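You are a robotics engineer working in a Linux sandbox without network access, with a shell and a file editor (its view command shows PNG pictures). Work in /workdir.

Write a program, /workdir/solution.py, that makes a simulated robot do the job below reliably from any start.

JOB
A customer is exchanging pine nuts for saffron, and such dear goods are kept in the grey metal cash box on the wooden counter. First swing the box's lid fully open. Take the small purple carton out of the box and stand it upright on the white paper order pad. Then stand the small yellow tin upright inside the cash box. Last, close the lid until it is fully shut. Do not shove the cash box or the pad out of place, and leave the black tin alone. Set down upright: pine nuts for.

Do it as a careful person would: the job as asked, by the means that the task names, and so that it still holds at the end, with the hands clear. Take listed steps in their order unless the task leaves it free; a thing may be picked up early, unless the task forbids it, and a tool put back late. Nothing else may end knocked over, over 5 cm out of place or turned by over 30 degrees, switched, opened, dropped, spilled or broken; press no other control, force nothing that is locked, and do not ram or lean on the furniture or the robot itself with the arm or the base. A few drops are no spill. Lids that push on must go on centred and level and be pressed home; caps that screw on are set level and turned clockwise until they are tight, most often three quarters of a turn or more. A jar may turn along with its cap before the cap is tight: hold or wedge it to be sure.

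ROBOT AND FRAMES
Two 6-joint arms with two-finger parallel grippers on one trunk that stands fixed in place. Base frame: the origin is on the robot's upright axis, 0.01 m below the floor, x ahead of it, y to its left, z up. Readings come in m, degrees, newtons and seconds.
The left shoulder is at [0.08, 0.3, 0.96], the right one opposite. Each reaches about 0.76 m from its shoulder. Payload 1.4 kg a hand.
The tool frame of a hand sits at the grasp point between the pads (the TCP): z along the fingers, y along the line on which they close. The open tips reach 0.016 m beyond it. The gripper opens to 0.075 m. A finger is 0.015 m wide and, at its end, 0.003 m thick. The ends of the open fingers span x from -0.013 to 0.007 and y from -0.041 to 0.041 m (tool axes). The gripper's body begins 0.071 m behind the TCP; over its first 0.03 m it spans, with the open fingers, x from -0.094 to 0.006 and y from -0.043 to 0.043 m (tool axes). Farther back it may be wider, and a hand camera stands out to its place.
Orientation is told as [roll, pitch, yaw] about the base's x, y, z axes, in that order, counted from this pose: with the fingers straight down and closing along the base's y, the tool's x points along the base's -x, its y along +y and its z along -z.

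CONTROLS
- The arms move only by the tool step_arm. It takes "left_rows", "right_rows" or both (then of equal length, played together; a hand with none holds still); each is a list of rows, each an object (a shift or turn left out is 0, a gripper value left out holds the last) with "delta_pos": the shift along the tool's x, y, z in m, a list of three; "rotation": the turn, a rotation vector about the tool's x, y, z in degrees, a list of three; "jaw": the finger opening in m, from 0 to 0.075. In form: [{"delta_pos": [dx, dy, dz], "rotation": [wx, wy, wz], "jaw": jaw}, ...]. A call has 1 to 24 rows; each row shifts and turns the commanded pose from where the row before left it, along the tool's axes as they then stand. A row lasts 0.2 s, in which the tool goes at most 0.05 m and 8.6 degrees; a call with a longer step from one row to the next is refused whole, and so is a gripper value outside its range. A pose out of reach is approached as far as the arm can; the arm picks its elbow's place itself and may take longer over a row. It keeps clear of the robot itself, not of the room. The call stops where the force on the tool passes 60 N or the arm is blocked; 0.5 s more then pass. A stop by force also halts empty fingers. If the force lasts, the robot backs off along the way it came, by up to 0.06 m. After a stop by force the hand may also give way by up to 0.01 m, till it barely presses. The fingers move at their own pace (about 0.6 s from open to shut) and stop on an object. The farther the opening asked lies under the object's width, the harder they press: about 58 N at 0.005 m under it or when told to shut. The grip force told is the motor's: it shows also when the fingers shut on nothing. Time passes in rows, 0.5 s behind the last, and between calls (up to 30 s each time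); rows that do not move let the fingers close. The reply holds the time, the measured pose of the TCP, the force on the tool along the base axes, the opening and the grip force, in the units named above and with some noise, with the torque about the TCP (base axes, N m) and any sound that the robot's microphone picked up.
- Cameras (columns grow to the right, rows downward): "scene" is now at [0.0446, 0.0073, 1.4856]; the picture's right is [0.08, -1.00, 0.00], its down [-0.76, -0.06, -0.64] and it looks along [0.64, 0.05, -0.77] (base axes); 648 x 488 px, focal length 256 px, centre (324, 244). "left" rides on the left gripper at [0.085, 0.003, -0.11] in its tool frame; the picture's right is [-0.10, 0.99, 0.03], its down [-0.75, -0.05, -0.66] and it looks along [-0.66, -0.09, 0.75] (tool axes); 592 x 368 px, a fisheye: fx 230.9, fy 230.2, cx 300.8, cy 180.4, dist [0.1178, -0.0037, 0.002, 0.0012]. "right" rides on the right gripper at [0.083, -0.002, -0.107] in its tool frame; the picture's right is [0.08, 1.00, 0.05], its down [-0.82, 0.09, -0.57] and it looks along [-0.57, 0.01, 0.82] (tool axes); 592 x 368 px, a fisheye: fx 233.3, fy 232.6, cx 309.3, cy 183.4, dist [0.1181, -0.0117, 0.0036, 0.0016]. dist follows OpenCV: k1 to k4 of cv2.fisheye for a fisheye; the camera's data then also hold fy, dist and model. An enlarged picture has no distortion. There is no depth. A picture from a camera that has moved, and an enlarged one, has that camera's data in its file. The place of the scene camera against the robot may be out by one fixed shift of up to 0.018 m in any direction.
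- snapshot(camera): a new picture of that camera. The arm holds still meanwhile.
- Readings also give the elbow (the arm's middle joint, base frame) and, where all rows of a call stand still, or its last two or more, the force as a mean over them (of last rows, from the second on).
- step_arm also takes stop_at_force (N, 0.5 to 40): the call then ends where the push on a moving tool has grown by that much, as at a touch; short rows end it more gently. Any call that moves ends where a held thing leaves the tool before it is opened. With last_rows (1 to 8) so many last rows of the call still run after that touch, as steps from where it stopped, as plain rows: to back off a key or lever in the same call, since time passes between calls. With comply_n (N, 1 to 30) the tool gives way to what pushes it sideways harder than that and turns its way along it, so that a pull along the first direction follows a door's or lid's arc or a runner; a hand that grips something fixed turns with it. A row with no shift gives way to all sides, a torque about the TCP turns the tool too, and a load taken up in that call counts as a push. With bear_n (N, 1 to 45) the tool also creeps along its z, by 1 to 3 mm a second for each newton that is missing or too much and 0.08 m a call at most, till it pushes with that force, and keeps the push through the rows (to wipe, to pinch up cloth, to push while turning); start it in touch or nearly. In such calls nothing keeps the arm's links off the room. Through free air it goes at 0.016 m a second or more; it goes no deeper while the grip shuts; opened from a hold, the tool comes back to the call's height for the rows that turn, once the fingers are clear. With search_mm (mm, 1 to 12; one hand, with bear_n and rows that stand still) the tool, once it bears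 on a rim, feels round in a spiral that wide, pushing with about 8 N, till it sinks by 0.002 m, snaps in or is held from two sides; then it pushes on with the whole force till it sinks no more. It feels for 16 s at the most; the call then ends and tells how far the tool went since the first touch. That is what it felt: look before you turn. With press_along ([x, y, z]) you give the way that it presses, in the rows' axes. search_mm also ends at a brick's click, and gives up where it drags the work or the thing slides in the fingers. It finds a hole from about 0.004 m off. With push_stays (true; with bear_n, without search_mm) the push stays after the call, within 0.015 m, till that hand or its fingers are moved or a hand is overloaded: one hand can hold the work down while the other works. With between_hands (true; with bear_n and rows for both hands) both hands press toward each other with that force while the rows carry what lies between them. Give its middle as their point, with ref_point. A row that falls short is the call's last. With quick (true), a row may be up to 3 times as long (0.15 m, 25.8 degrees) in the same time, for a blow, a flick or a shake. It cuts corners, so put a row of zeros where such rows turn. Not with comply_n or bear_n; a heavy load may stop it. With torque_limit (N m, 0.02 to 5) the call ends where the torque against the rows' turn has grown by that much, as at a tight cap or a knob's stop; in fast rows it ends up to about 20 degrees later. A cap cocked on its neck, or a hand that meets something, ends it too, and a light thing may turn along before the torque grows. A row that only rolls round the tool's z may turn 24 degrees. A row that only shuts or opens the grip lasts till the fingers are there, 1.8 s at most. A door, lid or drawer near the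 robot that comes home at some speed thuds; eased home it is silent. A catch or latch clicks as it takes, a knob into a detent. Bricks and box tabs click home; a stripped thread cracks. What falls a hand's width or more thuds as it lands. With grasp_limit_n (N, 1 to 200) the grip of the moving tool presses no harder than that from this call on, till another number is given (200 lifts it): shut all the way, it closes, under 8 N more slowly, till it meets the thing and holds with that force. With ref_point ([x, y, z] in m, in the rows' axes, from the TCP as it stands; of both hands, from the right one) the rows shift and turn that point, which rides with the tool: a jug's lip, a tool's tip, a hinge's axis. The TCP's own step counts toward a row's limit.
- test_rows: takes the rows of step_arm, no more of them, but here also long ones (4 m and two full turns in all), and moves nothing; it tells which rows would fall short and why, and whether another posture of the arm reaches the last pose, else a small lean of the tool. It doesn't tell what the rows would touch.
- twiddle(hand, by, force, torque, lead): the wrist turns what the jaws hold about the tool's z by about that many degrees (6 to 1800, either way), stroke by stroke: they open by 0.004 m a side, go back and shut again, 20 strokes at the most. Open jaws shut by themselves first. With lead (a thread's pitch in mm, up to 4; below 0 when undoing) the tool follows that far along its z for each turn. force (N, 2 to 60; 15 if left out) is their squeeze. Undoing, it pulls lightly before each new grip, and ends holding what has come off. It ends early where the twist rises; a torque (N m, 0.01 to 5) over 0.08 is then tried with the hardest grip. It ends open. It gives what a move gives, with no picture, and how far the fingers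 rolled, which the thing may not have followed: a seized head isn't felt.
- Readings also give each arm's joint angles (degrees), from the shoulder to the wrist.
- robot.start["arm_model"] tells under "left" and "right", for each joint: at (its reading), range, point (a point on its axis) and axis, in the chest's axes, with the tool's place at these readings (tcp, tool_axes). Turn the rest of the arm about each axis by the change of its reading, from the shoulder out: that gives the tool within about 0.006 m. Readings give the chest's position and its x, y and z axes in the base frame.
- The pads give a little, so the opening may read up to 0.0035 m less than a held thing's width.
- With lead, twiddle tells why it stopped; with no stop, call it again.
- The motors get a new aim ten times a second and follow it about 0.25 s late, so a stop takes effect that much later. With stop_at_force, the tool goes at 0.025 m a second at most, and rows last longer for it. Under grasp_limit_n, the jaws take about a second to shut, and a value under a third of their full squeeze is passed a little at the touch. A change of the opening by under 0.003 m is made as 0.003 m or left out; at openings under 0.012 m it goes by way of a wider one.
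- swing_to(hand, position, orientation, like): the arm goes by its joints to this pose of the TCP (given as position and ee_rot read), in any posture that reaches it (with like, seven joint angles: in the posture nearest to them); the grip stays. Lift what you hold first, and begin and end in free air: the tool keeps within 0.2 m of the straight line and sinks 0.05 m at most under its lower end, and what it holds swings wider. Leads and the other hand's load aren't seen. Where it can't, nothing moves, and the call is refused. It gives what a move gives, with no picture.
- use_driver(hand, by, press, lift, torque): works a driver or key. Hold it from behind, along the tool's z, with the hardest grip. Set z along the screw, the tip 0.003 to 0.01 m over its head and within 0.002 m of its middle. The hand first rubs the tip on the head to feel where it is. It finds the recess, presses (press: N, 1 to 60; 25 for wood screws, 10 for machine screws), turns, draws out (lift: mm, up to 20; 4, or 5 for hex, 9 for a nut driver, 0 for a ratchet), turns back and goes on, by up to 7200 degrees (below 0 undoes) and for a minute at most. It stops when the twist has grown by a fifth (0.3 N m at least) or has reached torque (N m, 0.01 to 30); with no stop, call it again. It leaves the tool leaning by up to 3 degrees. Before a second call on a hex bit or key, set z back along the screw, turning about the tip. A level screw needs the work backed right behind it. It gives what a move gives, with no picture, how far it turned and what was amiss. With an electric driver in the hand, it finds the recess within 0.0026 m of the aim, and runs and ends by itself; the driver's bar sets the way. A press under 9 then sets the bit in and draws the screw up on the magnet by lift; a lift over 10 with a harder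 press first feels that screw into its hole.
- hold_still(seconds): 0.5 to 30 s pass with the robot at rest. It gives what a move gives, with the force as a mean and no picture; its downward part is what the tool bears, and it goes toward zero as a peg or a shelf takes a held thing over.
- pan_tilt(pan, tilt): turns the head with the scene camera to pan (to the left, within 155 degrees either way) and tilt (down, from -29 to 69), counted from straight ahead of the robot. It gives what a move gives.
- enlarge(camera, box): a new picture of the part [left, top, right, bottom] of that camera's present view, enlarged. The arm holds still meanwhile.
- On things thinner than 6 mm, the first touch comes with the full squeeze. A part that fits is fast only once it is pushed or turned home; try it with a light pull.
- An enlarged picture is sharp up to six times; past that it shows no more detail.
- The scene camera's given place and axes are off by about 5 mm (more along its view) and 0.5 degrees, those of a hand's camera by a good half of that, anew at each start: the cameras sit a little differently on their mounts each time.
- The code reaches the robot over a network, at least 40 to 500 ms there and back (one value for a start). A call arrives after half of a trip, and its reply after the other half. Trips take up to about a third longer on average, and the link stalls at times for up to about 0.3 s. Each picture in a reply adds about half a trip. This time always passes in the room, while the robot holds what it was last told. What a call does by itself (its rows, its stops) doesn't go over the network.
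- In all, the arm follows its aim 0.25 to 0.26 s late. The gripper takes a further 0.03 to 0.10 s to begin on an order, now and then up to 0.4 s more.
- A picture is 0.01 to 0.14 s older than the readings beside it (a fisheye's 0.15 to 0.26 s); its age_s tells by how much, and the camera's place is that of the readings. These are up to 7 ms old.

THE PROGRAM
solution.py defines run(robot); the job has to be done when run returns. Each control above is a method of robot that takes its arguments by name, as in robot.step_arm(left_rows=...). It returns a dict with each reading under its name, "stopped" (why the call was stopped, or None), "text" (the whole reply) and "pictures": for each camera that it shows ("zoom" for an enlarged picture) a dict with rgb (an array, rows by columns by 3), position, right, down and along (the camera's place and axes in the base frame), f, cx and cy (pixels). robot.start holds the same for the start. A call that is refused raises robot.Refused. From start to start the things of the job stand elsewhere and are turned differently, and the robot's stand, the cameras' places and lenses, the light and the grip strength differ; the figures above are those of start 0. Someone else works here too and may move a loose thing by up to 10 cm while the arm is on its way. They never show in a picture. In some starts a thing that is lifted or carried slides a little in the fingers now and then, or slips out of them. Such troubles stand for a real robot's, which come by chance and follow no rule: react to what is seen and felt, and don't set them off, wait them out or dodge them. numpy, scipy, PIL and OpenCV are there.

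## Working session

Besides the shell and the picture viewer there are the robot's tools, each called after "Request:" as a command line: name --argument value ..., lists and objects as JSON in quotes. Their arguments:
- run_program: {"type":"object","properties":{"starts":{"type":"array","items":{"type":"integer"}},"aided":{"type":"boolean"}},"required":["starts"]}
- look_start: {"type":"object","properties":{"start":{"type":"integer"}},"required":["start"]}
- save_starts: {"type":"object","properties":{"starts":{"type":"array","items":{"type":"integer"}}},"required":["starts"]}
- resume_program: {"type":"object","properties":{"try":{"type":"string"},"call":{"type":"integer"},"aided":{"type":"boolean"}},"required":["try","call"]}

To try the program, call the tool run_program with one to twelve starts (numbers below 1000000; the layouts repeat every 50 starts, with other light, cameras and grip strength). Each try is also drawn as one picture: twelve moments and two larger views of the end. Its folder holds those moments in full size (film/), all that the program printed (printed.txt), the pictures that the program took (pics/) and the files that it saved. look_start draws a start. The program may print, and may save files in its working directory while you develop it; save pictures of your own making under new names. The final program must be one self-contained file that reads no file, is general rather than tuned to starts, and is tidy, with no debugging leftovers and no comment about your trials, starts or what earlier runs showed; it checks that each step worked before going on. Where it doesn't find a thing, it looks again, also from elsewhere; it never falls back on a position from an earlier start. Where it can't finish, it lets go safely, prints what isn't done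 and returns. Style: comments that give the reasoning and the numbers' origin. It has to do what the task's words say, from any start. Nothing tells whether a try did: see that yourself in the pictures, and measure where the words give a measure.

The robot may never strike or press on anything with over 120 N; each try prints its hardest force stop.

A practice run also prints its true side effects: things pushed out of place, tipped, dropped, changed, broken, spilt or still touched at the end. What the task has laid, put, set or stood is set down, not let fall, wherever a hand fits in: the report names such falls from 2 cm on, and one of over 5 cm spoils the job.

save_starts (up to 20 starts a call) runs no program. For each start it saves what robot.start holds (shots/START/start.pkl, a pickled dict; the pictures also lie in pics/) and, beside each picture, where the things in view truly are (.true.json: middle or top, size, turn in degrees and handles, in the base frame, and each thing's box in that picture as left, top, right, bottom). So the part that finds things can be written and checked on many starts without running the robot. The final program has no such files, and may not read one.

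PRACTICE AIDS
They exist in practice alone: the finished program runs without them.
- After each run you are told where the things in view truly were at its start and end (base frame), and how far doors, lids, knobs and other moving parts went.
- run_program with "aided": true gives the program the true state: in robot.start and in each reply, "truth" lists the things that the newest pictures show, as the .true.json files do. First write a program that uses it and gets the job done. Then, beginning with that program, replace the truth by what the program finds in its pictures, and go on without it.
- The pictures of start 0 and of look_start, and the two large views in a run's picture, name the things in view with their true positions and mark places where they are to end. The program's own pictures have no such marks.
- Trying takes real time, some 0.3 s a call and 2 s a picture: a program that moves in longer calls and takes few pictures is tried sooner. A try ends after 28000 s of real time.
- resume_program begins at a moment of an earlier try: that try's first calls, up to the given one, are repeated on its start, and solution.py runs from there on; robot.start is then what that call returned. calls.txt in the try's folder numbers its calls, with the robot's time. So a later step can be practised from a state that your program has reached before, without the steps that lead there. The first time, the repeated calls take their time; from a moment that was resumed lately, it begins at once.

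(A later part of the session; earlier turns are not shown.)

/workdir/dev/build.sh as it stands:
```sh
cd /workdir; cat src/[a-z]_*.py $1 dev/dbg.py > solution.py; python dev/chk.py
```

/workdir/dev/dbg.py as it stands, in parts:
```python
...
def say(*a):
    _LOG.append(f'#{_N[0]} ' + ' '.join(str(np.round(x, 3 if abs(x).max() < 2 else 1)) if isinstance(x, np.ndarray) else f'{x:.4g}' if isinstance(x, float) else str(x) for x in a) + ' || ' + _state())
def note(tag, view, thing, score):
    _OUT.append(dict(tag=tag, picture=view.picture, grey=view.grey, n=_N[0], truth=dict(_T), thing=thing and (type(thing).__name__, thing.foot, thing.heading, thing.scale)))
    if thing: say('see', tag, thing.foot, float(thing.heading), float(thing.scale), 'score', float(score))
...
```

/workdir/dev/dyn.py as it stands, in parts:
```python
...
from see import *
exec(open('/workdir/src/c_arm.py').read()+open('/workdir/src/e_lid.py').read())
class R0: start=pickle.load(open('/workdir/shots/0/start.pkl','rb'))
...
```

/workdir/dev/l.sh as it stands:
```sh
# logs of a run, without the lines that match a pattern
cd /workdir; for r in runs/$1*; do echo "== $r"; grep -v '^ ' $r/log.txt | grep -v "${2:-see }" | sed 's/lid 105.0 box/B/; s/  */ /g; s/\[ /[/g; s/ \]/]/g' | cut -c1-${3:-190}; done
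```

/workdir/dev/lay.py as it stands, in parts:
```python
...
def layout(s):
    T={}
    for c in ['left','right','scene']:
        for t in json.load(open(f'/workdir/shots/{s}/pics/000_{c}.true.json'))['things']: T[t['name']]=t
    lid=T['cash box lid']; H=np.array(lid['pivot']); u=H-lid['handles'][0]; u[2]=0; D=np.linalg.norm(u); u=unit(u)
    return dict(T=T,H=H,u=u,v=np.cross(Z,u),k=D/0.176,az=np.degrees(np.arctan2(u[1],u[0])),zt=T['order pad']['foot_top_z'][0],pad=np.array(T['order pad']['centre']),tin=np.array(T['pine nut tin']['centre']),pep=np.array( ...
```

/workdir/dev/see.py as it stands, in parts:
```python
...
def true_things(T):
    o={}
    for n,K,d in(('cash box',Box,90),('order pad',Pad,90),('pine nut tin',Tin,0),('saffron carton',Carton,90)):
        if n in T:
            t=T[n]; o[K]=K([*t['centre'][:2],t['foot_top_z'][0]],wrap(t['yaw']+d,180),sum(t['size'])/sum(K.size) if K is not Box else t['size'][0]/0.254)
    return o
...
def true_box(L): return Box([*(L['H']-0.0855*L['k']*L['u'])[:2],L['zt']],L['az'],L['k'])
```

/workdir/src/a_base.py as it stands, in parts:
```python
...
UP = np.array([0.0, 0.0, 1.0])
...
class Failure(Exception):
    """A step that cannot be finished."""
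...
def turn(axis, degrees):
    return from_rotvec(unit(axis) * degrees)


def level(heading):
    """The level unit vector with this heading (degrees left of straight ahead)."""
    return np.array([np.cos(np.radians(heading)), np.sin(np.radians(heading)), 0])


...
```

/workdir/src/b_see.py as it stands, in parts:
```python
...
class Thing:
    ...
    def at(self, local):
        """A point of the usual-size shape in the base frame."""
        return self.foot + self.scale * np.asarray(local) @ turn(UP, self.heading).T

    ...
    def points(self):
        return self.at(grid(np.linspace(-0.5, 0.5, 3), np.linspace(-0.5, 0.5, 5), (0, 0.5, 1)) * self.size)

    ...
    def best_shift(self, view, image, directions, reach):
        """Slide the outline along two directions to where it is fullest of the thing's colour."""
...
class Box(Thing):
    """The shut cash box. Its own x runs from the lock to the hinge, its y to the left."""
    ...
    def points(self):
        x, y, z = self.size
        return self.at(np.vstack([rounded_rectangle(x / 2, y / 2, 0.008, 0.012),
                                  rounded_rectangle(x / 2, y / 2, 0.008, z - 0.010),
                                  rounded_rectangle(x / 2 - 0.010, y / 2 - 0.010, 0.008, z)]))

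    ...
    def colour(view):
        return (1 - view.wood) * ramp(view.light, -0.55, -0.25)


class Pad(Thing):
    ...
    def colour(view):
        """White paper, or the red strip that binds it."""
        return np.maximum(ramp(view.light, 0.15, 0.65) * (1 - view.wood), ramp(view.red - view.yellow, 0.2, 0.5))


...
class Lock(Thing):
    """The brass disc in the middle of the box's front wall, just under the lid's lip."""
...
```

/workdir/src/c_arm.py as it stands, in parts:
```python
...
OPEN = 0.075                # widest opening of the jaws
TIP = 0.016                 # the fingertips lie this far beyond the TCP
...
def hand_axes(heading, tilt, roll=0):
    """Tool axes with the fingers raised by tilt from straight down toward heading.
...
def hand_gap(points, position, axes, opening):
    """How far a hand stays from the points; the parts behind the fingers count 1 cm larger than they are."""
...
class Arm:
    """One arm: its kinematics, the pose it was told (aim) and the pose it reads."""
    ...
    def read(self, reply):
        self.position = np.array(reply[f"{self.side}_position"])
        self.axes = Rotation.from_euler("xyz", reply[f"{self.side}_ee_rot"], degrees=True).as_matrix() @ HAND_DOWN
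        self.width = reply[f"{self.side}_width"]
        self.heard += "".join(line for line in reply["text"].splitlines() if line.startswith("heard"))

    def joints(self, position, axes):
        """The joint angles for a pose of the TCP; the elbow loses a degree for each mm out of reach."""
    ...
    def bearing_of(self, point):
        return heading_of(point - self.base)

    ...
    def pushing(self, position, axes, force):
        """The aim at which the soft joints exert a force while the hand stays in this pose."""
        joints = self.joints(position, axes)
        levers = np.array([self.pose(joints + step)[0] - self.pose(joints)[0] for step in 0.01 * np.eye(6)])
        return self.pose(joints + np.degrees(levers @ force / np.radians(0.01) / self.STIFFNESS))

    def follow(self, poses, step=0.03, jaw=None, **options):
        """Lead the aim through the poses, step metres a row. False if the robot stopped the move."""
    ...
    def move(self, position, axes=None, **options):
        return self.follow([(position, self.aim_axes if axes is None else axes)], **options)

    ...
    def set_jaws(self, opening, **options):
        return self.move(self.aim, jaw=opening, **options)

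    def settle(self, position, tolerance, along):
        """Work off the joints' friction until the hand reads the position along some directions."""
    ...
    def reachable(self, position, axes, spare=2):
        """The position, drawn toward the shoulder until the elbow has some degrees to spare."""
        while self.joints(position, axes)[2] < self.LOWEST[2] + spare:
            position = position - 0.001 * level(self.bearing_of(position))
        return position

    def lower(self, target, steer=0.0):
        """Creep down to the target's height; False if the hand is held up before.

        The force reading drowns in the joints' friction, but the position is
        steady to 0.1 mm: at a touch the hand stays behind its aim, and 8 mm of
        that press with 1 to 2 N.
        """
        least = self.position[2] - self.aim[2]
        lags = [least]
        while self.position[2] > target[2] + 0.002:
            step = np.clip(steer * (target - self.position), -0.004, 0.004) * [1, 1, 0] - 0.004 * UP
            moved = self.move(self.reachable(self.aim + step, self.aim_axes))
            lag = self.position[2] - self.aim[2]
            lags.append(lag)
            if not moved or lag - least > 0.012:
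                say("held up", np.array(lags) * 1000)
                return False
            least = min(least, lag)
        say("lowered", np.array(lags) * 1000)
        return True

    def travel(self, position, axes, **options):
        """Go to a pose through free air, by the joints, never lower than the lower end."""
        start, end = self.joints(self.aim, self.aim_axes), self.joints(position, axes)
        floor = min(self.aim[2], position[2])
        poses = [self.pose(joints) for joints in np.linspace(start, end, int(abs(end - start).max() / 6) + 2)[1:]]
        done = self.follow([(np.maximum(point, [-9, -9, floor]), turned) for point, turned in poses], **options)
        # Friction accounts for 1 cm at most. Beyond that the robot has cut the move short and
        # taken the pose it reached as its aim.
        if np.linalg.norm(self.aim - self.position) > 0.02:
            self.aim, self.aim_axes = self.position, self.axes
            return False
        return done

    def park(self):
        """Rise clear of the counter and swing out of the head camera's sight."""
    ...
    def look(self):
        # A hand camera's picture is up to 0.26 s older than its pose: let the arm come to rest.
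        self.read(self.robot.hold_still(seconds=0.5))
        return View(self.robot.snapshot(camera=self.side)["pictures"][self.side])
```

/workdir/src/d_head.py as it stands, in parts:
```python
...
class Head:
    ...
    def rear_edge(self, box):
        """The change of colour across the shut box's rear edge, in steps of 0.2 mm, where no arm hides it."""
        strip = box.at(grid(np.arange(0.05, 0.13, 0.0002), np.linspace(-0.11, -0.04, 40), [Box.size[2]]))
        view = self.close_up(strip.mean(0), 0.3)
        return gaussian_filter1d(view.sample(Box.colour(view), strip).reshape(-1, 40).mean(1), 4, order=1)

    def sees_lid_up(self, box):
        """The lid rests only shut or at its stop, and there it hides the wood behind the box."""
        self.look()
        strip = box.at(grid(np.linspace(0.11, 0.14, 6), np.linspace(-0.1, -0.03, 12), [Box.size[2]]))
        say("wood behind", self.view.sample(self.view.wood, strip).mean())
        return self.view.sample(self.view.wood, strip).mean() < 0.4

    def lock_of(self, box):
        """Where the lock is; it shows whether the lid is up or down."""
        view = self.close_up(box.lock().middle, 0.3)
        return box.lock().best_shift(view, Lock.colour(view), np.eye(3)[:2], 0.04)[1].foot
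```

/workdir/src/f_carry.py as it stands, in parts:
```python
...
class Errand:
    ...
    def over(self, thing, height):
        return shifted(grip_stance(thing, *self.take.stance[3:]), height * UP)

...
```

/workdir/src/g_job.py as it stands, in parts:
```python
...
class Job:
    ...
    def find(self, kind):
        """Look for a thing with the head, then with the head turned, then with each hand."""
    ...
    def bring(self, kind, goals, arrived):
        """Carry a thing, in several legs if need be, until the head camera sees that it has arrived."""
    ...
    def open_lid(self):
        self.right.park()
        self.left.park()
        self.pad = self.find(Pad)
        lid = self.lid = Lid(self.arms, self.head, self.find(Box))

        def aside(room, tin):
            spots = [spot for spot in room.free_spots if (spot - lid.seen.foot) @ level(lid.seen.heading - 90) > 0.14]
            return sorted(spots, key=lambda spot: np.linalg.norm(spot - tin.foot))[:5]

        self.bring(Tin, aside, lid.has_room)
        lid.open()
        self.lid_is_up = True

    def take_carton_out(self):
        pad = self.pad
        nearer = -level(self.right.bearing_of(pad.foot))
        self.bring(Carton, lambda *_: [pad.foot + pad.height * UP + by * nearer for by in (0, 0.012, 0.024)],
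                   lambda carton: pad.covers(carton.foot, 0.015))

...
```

```bash
cd /workdir && cat > src/e_lid.py <<'E'
# ---------------------------------------------------------------- the lid

class Lid:
    """One hand's work on the lid, with one finger above the other and the camera toward the other arm.

    The lid's catch holds more than the box weighs, and the shut box offers
    nothing to hold it down by. So the lower finger flicks the lip upward: the
    box's inertia opens the catch, and the lid comes to lie on the finger.
    """

    RIM = 0.170             # from the hinge to the lid's front wall
    DEPTH = 0.029           # from the lid's rim to the inside of its top
    # From gentle to brisk: the stroke (m), the wrist's turn and the angle to which this throws the lid.
    FLICKS = ((0.10, 10, 25), (0.125, 10, 30), (0.149, 12, 38), (0.149, 25, 42))

    def __init__(self, arms, head, box):
        self.arms, self.head = arms, head
        # The box as the head sees it, and as the working arm's own readings place it.
        self.seen = self.box = box
        self.ahead = level(box.heading)
        self.arm, self.skew = arms[0], 0

    def directions(self, angle):
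        """Along the lid away from the hinge, and the way in which it opens."""
        swing = turn(level(self.box.heading + 90), angle)
        return swing @ -self.ahead, swing @ UP

    def rim(self, angle, inward=0.0):
        return self.box.at(Box.HINGE) + (self.RIM * self.box.scale - inward) * self.directions(angle)[0]

    def hand(self, point, tilt=80, opening=OPEN, deep=0.0):
        """The pose that has the lower fingertip so deep beyond the point."""
        outward = self.arm.outward
        axes = hand_axes(self.box.heading + self.skew, tilt, -90 * outward)
        return point - axes @ [0, outward * opening / 2, TIP - deep], axes

    def stretched(self, point, tilt, *fingers):
        """The same with the wrist lowered as far as the reach demands."""
        while tilt < 103 and self.arm.joints(*self.hand(point, tilt, *fingers))[2] < Arm.LOWEST[2] + 6:
            tilt += 1
        position, axes = self.hand(point, tilt, *fingers)
        return self.arm.reachable(position, axes, 3), axes

    def before(self, height, gap=0.0):
        """In front of the shut box; heights count from the lid's rim."""
        return self.hand(self.rim(0) - gap * self.ahead + height * UP)

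    def bearing(self, angle, pose, inward=0.0):
        """The aim that bears the lid's weight, 2.3 N at the rim and none at 75 degrees, where it balances."""
        outward, opening = self.directions(angle)
        return self.arm.pushing(*pose, 2.3 * np.cos(np.radians(angle + 15)) * opening - inward * outward)

    def lifting(self, angle, forward=0.0):
        """The lip lies on the fingertip. From 35 degrees on, a growing push slides the finger in under the rim."""
        point = self.rim(angle) + 0.008 * UP + forward * self.ahead
        return self.bearing(angle, self.stretched(point, np.interp(angle, (40, 70), (80, 65))),
                            np.interp(angle, (35, 70), (0.7, 4)))

    def gripping(self, angle, opening=0.006, deep=0.017):
        """The lid's front wall lies between the fingers, flat on the pads from 77 degrees on."""
        tilt = np.interp(angle, (0, 30, 62, 77, Box.STOP), (53, 82, 103, 103, 76))
        return self.stretched(self.rim(angle, 0.003), tilt, opening, deep)

    def has_room(self, tin):
        """Choose the arm and the way it comes to the lock; False if the tin stands in that way."""
        def room():
            return min(hand_gap(tin.points(), *self.before(-0.035, gap), OPEN) for gap in (0, 0.025, 0.05)) > 0.02

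        def ease(choice):
            self.arm, self.skew = choice
            slack = self.arm.slack([self.before(-0.04, 0.06), self.before(0.07, 0.06), self.lifting(40),
                                    self.gripping(62, OPEN), self.gripping(3, OPEN, -0.04)])
            bend = abs(self.arm.joints(*self.before(0))[4])
            lowered = self.gripping(Box.STOP)[1][2, 2]
            return 4 * min(slack, 8) - 0.5 * max(bend, 25) - abs(self.skew) - 30 * lowered + 12 * room()

        self.arm, self.skew = max(product(self.arms, (-15, -8, 0, 8, 15)), key=ease)
        say("lid plan", self.arm.side, self.skew, room())
        return room()

    def sight_lock(self, reach):
        """How far to the side and upward of its place the hand's camera sees the lock, or None."""
        view, lock = self.arm.look(), self.box.lock()
        score, seen = lock.best_shift(view, Lock.colour(view), np.array([level(lock.heading + 90), UP]), reach)
        note("lock", view, seen, score)
        say("lock shift", (seen.foot - lock.foot) * 1000, score)
        return seen.foot - lock.foot if score > Lock.least_score else None

    def aim_at_lock(self, reach):
        shift = self.sight_lock(reach)
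        if shift is not None:
            self.box = self.box.moved(shift)

    def touch_wall(self, gap):
        """Creep up to the box. It slides at less force than the arm feels, but the head sees it move by 0.6 mm."""
        arm, wall = self.arm, self.before(-0.022)[0]
        arm.move(*self.before(-0.022, gap))
        edge = self.head.rear_edge(self.seen)
        for _ in range(round((gap + 0.05) / 0.004)):
            arm.shift(0.004 * self.ahead)
            nudge = np.correlate(self.head.rear_edge(self.seen), edge, "full").argmax() - len(edge) + 1
            if nudge >= 3:
                say("touched", nudge * 0.2, (arm.position - wall) * 1000)
                self.box = self.box.moved((arm.position - wall) @ self.ahead * self.ahead)
                return
        raise Failure("the finger does not meet the cash box")

    def get_under_lip(self):
        """Put the fingertip against the wall, as low as the hand's body clears the counter."""
        arm = self.arm
        arm.travel(*self.before(0.07, 0.05), jaw=OPEN)
        arm.move(*self.before(-0.005, 0.05))
        self.aim_at_lock(0.05)
        for gap in (0.04, 0.015, 0.015):
            self.touch_wall(gap)
            touch, lead = arm.position, (arm.aim - arm.position) @ self.ahead
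            arm.move(*self.before(-0.03, 0.025), step=0.01)
            # With the distance known the sighting gives the true height: was it the wall, not the lip?
            self.aim_at_lock(0.024)
            say("touch height", (touch - self.before(0)[0])[2])
            if -0.036 < (touch - self.before(0)[0])[2] < -0.006:
                break
        start = self.before(-0.035)[0]
        arm.move(start - 0.02 * self.ahead, step=0.01)
        arm.settle(start, 0.002, UP[None])
        arm.shift((0.019 + lead) * self.ahead, step=0.005)

    def flick(self, stroke, pitch, angle):
        """False if the catch held, so that the whole box rose and had to be set down again."""
        arm = self.arm
        top = arm.aim + stroke * UP + 0.005 * self.ahead, turn(level(self.box.heading + 90), pitch) @ arm.aim_axes
        # The lip draws back as it rises, and the lagging hand has to be sent well after it.
        arm.follow([top, self.lifting(angle, 0.012)], step=0.15, quick=True)
        say("FLICK", stroke, pitch, (arm.position - arm.aim) * 1000)
        for forward in (0.008, -0.002):
            arm.move(*self.lifting(angle, forward))
            shift = self.sight_lock(0.03)
            if shift is not None and shift[2] < 0.025:
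                return True
        arm.follow([self.lifting(lower) for lower in np.linspace(angle, 0, 8)], step=0.008)
        arm.move(*self.before(-0.015, 0.003), step=0.008)
        return False

    def swing_up(self, start):
        """Pinch the lid and lead it to its stop; falling there, it could throw the box over."""
        arm, deep = self.arm, self.DEPTH * self.box.scale
        arm.follow([self.lifting(angle, 0.004) for angle in np.linspace(start + 4, 66, 8)], step=0.01)
        say("under", (arm.position - arm.aim) * 1000)
        position, axes = self.gripping(62, OPEN, deep)
        arm.move(position - 0.015 * UP, axes, step=0.01)
        say("inside", (arm.position - arm.aim) * 1000)
        for angle, opening in ((64, 0.055), (66, 0.035), (68, 0.02)):
            arm.move(*self.gripping(angle, opening, deep), jaw=opening, step=0.008)
        arm.set_jaws(0, grasp_limit_n=15)
        say("lid pinched", arm.width, (arm.position - arm.aim) * 1000)
        if arm.width > 0.001:
            for angles in ((71, 74), (78, 82), range(86, Box.STOP, 3)):
                arm.follow([self.gripping(angle, deep=deep) for angle in angles], step=0.005, jaw=0)
                say("arc", angles[-1], arm.width, (arm.position - arm.aim) * 1000)
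            self.box = self.box.moved((arm.position - arm.aim) * UP)
        arm.set_jaws(0.055)
        say("let go")

    def withdraw(self):
        arm = self.arm
        backs = [(arm.aim - back * arm.aim_axes[:, 2], arm.aim_axes) for back in (0.015, 0.03, 0.045, 0.06)]
        arm.follow([(arm.aim, arm.aim_axes), *(pose for pose in backs if arm.slack([pose]) > 0)], step=0.015)
        arm.park()

    def open(self, strength):
        """One try; True if the head then sees the lid standing open."""
        lock = self.head.lock_of(self.seen)
        stroke, pitch, angle = self.FLICKS[strength]
        self.get_under_lip()
        self.arm.heard = ""
        if self.flick(stroke, pitch, angle) and "click" not in self.arm.heard:
            self.swing_up(angle)
        self.withdraw()
        pushed = self.head.lock_of(self.seen) - lock
        say("pushed", pushed * 1000)
        self.seen = self.seen.moved(pushed)
        return self.head.sees_lid_up(self.seen)

    def pinch(self):
        """Take the open lid by its front wall."""
        arm = self.arm
        position, axes = self.gripping(Box.STOP)
        arm.travel(arm.reachable(position - 0.07 * axes[:, 2], axes), axes, jaw=0.055)
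        for _ in range(3):
            arm.move(*self.gripping(Box.STOP), step=0.01, jaw=0.055)
            arm.set_jaws(0, grasp_limit_n=15)
            say("pinched", arm.width, (arm.position - arm.aim) * 1000)
            if arm.width > 0.001:
                return True
            arm.set_jaws(0.055)
            self.box = self.box.moved(0.01 * self.ahead)
        return False

    def let_down(self):
        """Pull the lid past its balance, then let it ride down on the lower finger and draw that out."""
        arm = self.arm
        for angles in ((103, 101), (98, 95), (91, 87), range(82, 59, -5)):
            arm.follow([self.gripping(angle) for angle in angles], step=0.004, jaw=0)
            say("pull", angles[-1], arm.width, (arm.position - arm.aim) * 1000)
            if arm.width < 0.001:
                arm.set_jaws(0.055)
                return self.withdraw()
        for opening in (0.035, 0.055, OPEN):
            arm.move(*self.gripping(58, opening), jaw=opening, step=0.008)
        arm.follow([self.bearing(angle, self.gripping(angle, OPEN)) for angle in range(54, 3, -5)], step=0.01)
        say("low")
        arm.move(*self.bearing(2, self.gripping(2, OPEN, -0.04)), step=0.004)
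        say("out", arm.heard)
        arm.park()

    def press(self):
        """Push on the lid's front until the aim lies 4 cm under it, which takes 5 to 10 N."""
        arm = self.arm
        spot = self.box.at((-0.06, 0, Box.size[2]))
        axes = hand_axes(arm.bearing_of(spot), 50)
        arm.travel(arm.reachable(spot + 0.06 * UP, axes), axes, jaw=0.03)
        arm.follow([(arm.reachable(spot + height * UP, axes), axes) for height in (0.02, -0.04)], step=0.01)
        say("pressed")
        arm.move(arm.reachable(spot + 0.07 * UP, axes))
        arm.park()

    def close(self):
        arm = self.arm
        for _ in range(4):
            arm.heard = ""
            if self.pinch():
                self.let_down()
            else:
                self.withdraw()
            if not self.head.sees_lid_up(self.seen):
                if "click" not in arm.heard:
                    self.press()
                return
        raise Failure("the lid does not come down")


E
python - <<'E'
s=open('/workdir/src/g_job.py').read()
a=s.index('        lid = self.lid = Lid('); b=s.index('    def take_carton_out')
s=s[:a]+'''        strength = 1

        def aside(room, tin):
            box = self.lid.seen
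            spots = [spot for spot in room.free_spots if (spot - box.foot) @ level(box.heading - 90) > 0.14]
            return sorted(spots, key=lambda spot: np.linalg.norm(spot - tin.foot))[:5]

        for _ in range(7):
            self.lid = Lid(self.arms, self.head, self.find(Box))
            self.bring(Tin, aside, self.lid.has_room)
            self.lid_is_up = self.lid.open(strength)
            if self.lid_is_up:
                return
            # A click means that the lid came up but jumped off the finger.
            strength = np.clip(strength + (-1 if "click" in self.lid.arm.heard else 1), 0, len(Lid.FLICKS) - 1)
        raise Failure("the lid does not come up")

'''+s[b:]
open('/workdir/src/g_job.py','w').write(s)
s=open('/workdir/src/c_arm.py').read()
a=s.index('        least = self.position[2] - self.aim[2]'); b=s.index('    def travel')
s=s[:a]+'''        lags = [self.position[2] - self.aim[2]]
        while self.position[2] > target[2] + 0.002:
            step = np.clip(steer * (target - self.position), -0.004, 0.004) * [1, 1, 0] - 0.004 * UP
            moved = self.move(self.reachable(self.aim + step, self.aim_axes))
            lags.append(self.position[2] - self.aim[2])
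            if not moved or lags[-1] - min(lags[-6:]) > 0.012:
                say("held up", np.array(lags) * 1000)
                return False
        say("lowered", np.array(lags) * 1000)
        return True

'''+s[b:]
open('/workdir/src/c_arm.py','w').write(s)
E
sh dev/build.sh; cd dev; cat > t22.py <<'E'
from dyn import *
import dyn
dyn.say=lambda *a:None
A=[Arm(R0,'left'),Arm(R0,'right')]; o=[]
for s in range(50):
    L=layout(s); T=true_things(L['T']); box=true_box(L); lid=Lid(A,None,box); r=lid.has_room(T[Tin]); a=lid.arm
    sl=[a.slack([p]) for p in (lid.before(0.07,0.05),lid.lifting(66),lid.gripping(62,OPEN),lid.gripping(3,OPEN),lid.gripping(3,OPEN,-.04))]
    o.append(f"{s}:{a.side[0]}{lid.skew}q{a.joints(*lid.before(0))[4]:.0f}{'' if r else '*'}t{90+np.degrees(np.arcsin(lid.gripping(105)[1][2,2])):.0f}"+(f"{np.round(sl)}" if min(sl)<5 else ''))
print(*o)
E
python t22.py; sh l.sh 031_start29 'lock\| go \|arc\|lowered\|risen\|released' | tail -12
```

```text
0:l0q29t76 1:r8q-34t76 2:l0q-6t76 3:l0q36t76 4:l0q14t89 5:r8q-34t76 6:r0q-22t76 7:r8q-27t76 8:r8q-27t76 9:l0q27t82 10:l0q23t76 11:l0q3t76 12:l0q33t76 13:r0q-29t88 14:r0q-34t76 15:l0q34t76 16:l-8q25t76 17:l0q32t76 18:l0q31t76 19:l-15q30*t76 20:l-8q33t76 21:l-8q18t76 22:l-15q28t76 23:l-8q32t76 24:l-8q23t76 25:r8q-26t76 26:l0q17t76 27:r0q-32*t76 28:l-15q28t76 29:r0q-33*t103 30:l0q-11t76 31:l0q10t76 32:l0q12t78 33:r0q-16*t76 34:r8q-23t76 35:l-8q30t76 36:l0q27t76 37:r8q-34t76 38:r0q-25*t76 39:r8q-26t76 40:l0q18t76 41:l0q28t76 42:l0q34t76 43:r0q-24t76 44:l-8q-9t83 45:l0q12t76 46:l0q28t76 47:l-8q-26t76 48:l-8q33t76 49:r0q-30t76
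#286 sight [0.2 2.4 8.3] 0 0.3722 0.4667 || B 1,-1 y1 t0
#300 down [-0.196 0.14 0.791] || B 1,-1 y1 t0
#302 see down [0.515 -0.097 0.913] 0 1 score 0 || B 1,-1 y1 t0
#303 gripped 0.0458 0.046 || B 1,-1 y1 t0 tin [0.517, -0.092, 0.932] t0 y18
#304 holding 0.0458 || B 1,-1 y1 t0 tin [0.516, -0.091, 1.03] t0 y18
#305 holding 0.0458 || B 1,-1 y1 t0 tin [0.637, 0.092, 1.034] t0 y33
#320 held up [-9.1 -4.2 -10.2 -10.3 -10.5 -7. -3.1 0.8 5.] || B 1,-1 y1 t0 tin [0.651, 0.091, 0.936] t1 y33
#320 standing [5.4 -2.3 -1.] || B 1,-1 y1 t0
Traceback (most recent call last):
<run_path>.Failure: the yellow tin is nowhere to be seen

#338 end || B 1,-1 y1 t0
```

```bash
cd /workdir && ls src dev && wc -l src/*.py solution.py && cat src/a_base.py src/c_arm.py
```

```text
dev:
build.sh
chk.py
dbg.py
dyn.py
e1.py
kin.py
l.sh
lay.py
lib0.py
m2.py
mk.py
mont.py
p1.py
p2.py
p3.py
p4.py
p5.py
p6.py
p7.py
p8.py
p9.py
see.py
t1.py
t10.py
t11.py
t12.py
t13.py
t14.py
t15.py
t16.py
t17.py
t18.py
t19.py
t2.py
t20.py
t21.py
t22.py
t23.py
t3.py
t4.py
t5.py
t6.py
t7.py
t8.py
t9.py
tab.py
v.py
w.py
x_arc.py
x_flick.py
x_lock.py

src:
a_base.py
b_see.py
c_arm.py
d_head.py
e_lid.py
f_carry.py
g_job.py
    57 src/a_base.py
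   305 src/b_see.py
   194 src/c_arm.py
    51 src/d_head.py
   241 src/e_lid.py
   227 src/f_carry.py
    85 src/g_job.py
  1197 solution.py
  2357 total
from collections import namedtuple
from itertools import product

import cv2
import numpy as np
from scipy.ndimage import gaussian_filter1d, map_coordinates
from scipy.optimize import least_squares
from scipy.spatial.transform import Rotation

UP = np.array([0.0, 0.0, 1.0])
COUNTER = 0.90              # a shop counter's usual height; each hand corrects it by sight and touch


class Failure(Exception):
    """A step that cannot be finished."""


# ---------------------------------------------------------------- geometry

def unit(vector):
    vector = np.asarray(vector, float)
    return vector / np.linalg.norm(vector)


def rotvec(matrix):
    return Rotation.from_matrix(matrix).as_rotvec(degrees=True)


def from_rotvec(degrees):
    return cv2.Rodrigues(np.radians(degrees))[0]


def turn(axis, degrees):
    return from_rotvec(unit(axis) * degrees)


def level(heading):
    """The level unit vector with this heading (degrees left of straight ahead)."""
    return np.array([np.cos(np.radians(heading)), np.sin(np.radians(heading)), 0])


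def heading_of(vector):
    return np.degrees(np.arctan2(vector[1], vector[0]))


def wrap(degrees, period=360):
    return (degrees + period / 2) % period - period / 2


def ramp(values, zero, one):
    return np.clip((values - zero) / (one - zero), 0, 1)


def grid(xs, ys, zs):
    return np.array(list(product(xs, ys, zs)), float)


# ---------------------------------------------------------------- arms

OPEN = 0.075                # widest opening of the jaws
TIP = 0.016                 # the fingertips lie this far beyond the TCP
HAND_DOWN = np.diag([-1.0, 1.0, -1.0])


def hand_axes(heading, tilt, roll=0):
    """Tool axes with the fingers raised by tilt from straight down toward heading.

    With no roll the jaws close level and the camera hangs under the hand; with
    a roll of 90 degrees either way one finger lies above the other.
    """
    return turn(UP, heading) @ turn([0, 1, 0], -tilt) @ HAND_DOWN @ turn(UP, roll)


def hand_gap(points, position, axes, opening):
    """How far a hand stays from the points; the parts behind the fingers count 1 cm larger than they are."""
    local = (points - position) @ axes
    x, y, back = local[:, 0], abs(local[:, 1]), -local[:, 2]
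    half_width = np.interp(back, (-TIP, 0.02, 0.07, 0.11, 0.14), (0.003, 0.011, 0.035, 0.035, 0.02)) + opening / 2
    bulge = np.interp(back, (-TIP, 0.02, 0.06), (0.013, 0.035, 0.104))
    body = np.max([-TIP - back, back - 0.28, y - half_width, x - 0.007, -x - bulge], axis=0)
    camera = np.linalg.norm([x - np.clip(x, 0, 0.085), y, back - 0.115], axis=0) - 0.03
    return min(body.min(), camera.min())


class Arm:
    """One arm: its kinematics, the pose it was told (aim) and the pose it reads."""

    # Lengths and joint ranges as robot.start["arm_model"] gives them. The elbow
    # is straight at 13.75 degrees and is kept 5 degrees short of that.
    SHOULDER, UPPER, FORE, WRIST, KINK = 0.02, 0.264, 0.2522, 0.074, 13.75
    TOOL = np.array([0.044, 0.0, 0.1663])
    LOWEST = np.array([-100, -60, 19, -88, -88, -118])
    HIGHEST = np.array([100, 100, 175, 88, 88, 118])
    # N m per radian: the motors' torque against the joints' lag behind the aim.
    STIFFNESS = np.array([80, 80, 80, 10, 10, 10])

    def __init__(self, robot, side):
        self.robot, self.side = robot, side
        self.outward = 1 if side == "left" else -1
        self.base = np.array([0.06, 0.3 * self.outward, 0.96])
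        self.home = np.array([*(self.base + [0.22, 0.13 * self.outward, 0.16]), 30 * self.outward, 30])
        self.heard = ""
        # Where this arm finds things, less where the head camera sees them.
        self.offset = self.doubted_offset = np.zeros(3)
        self.read(robot.start)
        self.aim, self.aim_axes = self.position, self.axes

    def read(self, reply):
        self.position = np.array(reply[f"{self.side}_position"])
        self.axes = Rotation.from_euler("xyz", reply[f"{self.side}_ee_rot"], degrees=True).as_matrix() @ HAND_DOWN
        self.width = reply[f"{self.side}_width"]
        self.heard += "".join(line for line in reply["text"].splitlines() if line.startswith("heard"))

    def joints(self, position, axes):
        """The joint angles for a pose of the TCP; the elbow loses a degree for each mm out of reach."""
        wrist = position - axes @ self.TOOL - self.base
        out, across = level(heading_of(wrist)), level(heading_of(wrist) + 90)
        thumb, fingers = axes[:, 0], axes[:, 2]
        link = unit(fingers - (fingers @ across) * across)
        square = np.cross(across, link)
        far, high = (wrist - self.WRIST * link) @ out - self.SHOULDER, wrist[2] - self.WRIST * link[2]
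        stretch = (far ** 2 + high ** 2 - self.UPPER ** 2 - self.FORE ** 2) / (2 * self.UPPER * self.FORE)
        bend = np.arccos(max(stretch, -1)) if stretch < 1 else 2.25 * (1 - stretch)
        shoulder = heading_of((high, far)) - heading_of((self.UPPER + self.FORE * np.cos(bend),
                                                         self.FORE * np.sin(bend)))
        elbow = np.degrees(bend) + self.KINK
        return np.array([heading_of(wrist), shoulder, elbow,
                         heading_of((link[2], link @ out)) % 360 - shoulder - elbow,
                         np.degrees(np.arcsin(fingers @ across)),
                         heading_of((square @ thumb, np.cross(square, thumb) @ fingers))])

    def pose(self, joints):
        """The pose of the TCP at these joint angles."""
        out, across = level(joints[0]), level(joints[0] + 90)
        upper, fore, link = (turn(across, angle) @ UP for angle in np.cumsum(joints[1:4]) - [0, self.KINK, 0])
        square = np.cross(across, link)
        fingers = turn(square, -joints[4]) @ link
        thumb = turn(fingers, joints[5]) @ square
        axes = np.column_stack([thumb, np.cross(fingers, thumb), fingers])
        wrist = self.base + self.SHOULDER * out + self.UPPER * upper + self.FORE * fore + self.WRIST * link
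        return wrist + axes @ self.TOOL, axes

    def bearing_of(self, point):
        return heading_of(point - self.base)

    def slack(self, poses):
        """How many degrees the joints stay from their limits in all of the poses."""
        joints = np.array([self.joints(*pose) for pose in poses])
        return np.minimum(joints - self.LOWEST, self.HIGHEST - joints).min()

    def pushing(self, position, axes, force):
        """The aim at which the soft joints exert a force while the hand stays in this pose."""
        joints = self.joints(position, axes)
        levers = np.array([self.pose(joints + step)[0] - self.pose(joints)[0] for step in 0.01 * np.eye(6)])
        return self.pose(joints + np.degrees(levers @ force / np.radians(0.01) / self.STIFFNESS))

    def follow(self, poses, step=0.03, jaw=None, **options):
        """Lead the aim through the poses, step metres a row. False if the robot stopped the move."""
        if self.slack(poses) < -1:
            say("range", np.array([self.joints(*pose) for pose in poses]))
            raise Failure(f"the {self.side} arm cannot reach that far")
        rows, longest_turn = [], 25.5 if options.get("quick") else 8
        for position, axes in poses:
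            start, start_axes = self.aim, self.aim_axes
            whole_turn = rotvec(start_axes.T @ axes)
            count = int(max(np.linalg.norm(position - start) / step, np.linalg.norm(whole_turn) / longest_turn)) + 1
            for done in range(count):
                now = start_axes @ from_rotvec(whole_turn * done / count)
                rows.append({"delta_pos": ((position - start) @ now / count).tolist(),
                             "rotation": (whole_turn / count).tolist(),
                             **({} if jaw is None else {"jaw": float(jaw)})})
            self.aim, self.aim_axes = position, axes
        for first in range(0, len(rows), 24):
            reply = self.robot.step_arm(**{f"{self.side}_rows": rows[first:first + 24]}, **options)
            self.read(reply)
            if reply["stopped"]:
                self.aim, self.aim_axes = self.position, self.axes
                return False
        return True

    def move(self, position, axes=None, **options):
        return self.follow([(position, self.aim_axes if axes is None else axes)], **options)

    def shift(self, by, **options):
        return self.move(self.aim + by, **options)

    def set_jaws(self, opening, **options):
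        return self.move(self.aim, jaw=opening, **options)

    def settle(self, position, tolerance, along):
        """Work off the joints' friction until the hand reads the position along some directions."""
        for _ in range(10):
            miss = along.T @ along @ (position - self.position)
            distance = np.linalg.norm(miss)
            if distance < tolerance or (self.aim - self.position) @ miss > 0.016 * distance:
                break
            self.shift(unit(miss) * np.clip(distance, 1.8 * tolerance, 0.006))

    def reachable(self, position, axes, spare=2):
        """The position, drawn toward the shoulder until the elbow has some degrees to spare."""
        while self.joints(position, axes)[2] < self.LOWEST[2] + spare:
            position = position - 0.001 * level(self.bearing_of(position))
        return position

    def lower(self, target, steer=0.0):
        """Creep down to the target's height; False if the hand is held up before.

        The force reading drowns in the joints' friction, but the position is
        steady to 0.1 mm: at a touch the hand stays behind its aim, and 8 mm of
        that press with 1 to 2 N.
        """
        lags = [self.position[2] - self.aim[2]]
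        while self.position[2] > target[2] + 0.002:
            step = np.clip(steer * (target - self.position), -0.004, 0.004) * [1, 1, 0] - 0.004 * UP
            moved = self.move(self.reachable(self.aim + step, self.aim_axes))
            lags.append(self.position[2] - self.aim[2])
            if not moved or lags[-1] - min(lags[-6:]) > 0.012:
                say("held up", np.array(lags) * 1000)
                return False
        say("lowered", np.array(lags) * 1000)
        return True

    def travel(self, position, axes, **options):
        """Go to a pose through free air, by the joints, never lower than the lower end."""
        start, end = self.joints(self.aim, self.aim_axes), self.joints(position, axes)
        floor = min(self.aim[2], position[2])
        poses = [self.pose(joints) for joints in np.linspace(start, end, int(abs(end - start).max() / 6) + 2)[1:]]
        done = self.follow([(np.maximum(point, [-9, -9, floor]), turned) for point, turned in poses], **options)
        # Friction accounts for 1 cm at most. Beyond that the robot has cut the move short and
        # taken the pose it reached as its aim.
        if np.linalg.norm(self.aim - self.position) > 0.02:
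            self.aim, self.aim_axes = self.position, self.axes
            return False
        return done

    def park(self):
        """Rise clear of the counter and swing out of the head camera's sight."""
        position = self.home[:3]
        if self.aim[2] < position[2] - 0.06:
            heading = heading_of(self.aim - self.base)
            risen = self.aim - 0.02 * level(heading) + (position[2] - 0.04 - self.aim[2]) * UP
            # High up the wrist cannot keep the fingers pointing down.
            self.move(risen, self.aim_axes if self.slack([(risen, self.aim_axes)]) > 0 else hand_axes(heading, 30))
        self.travel(position, hand_axes(*self.home[3:]), step=0.045)

    def look(self):
        # A hand camera's picture is up to 0.26 s older than its pose: let the arm come to rest.
        self.read(self.robot.hold_still(seconds=0.5))
        return View(self.robot.snapshot(camera=self.side)["pictures"][self.side])
```

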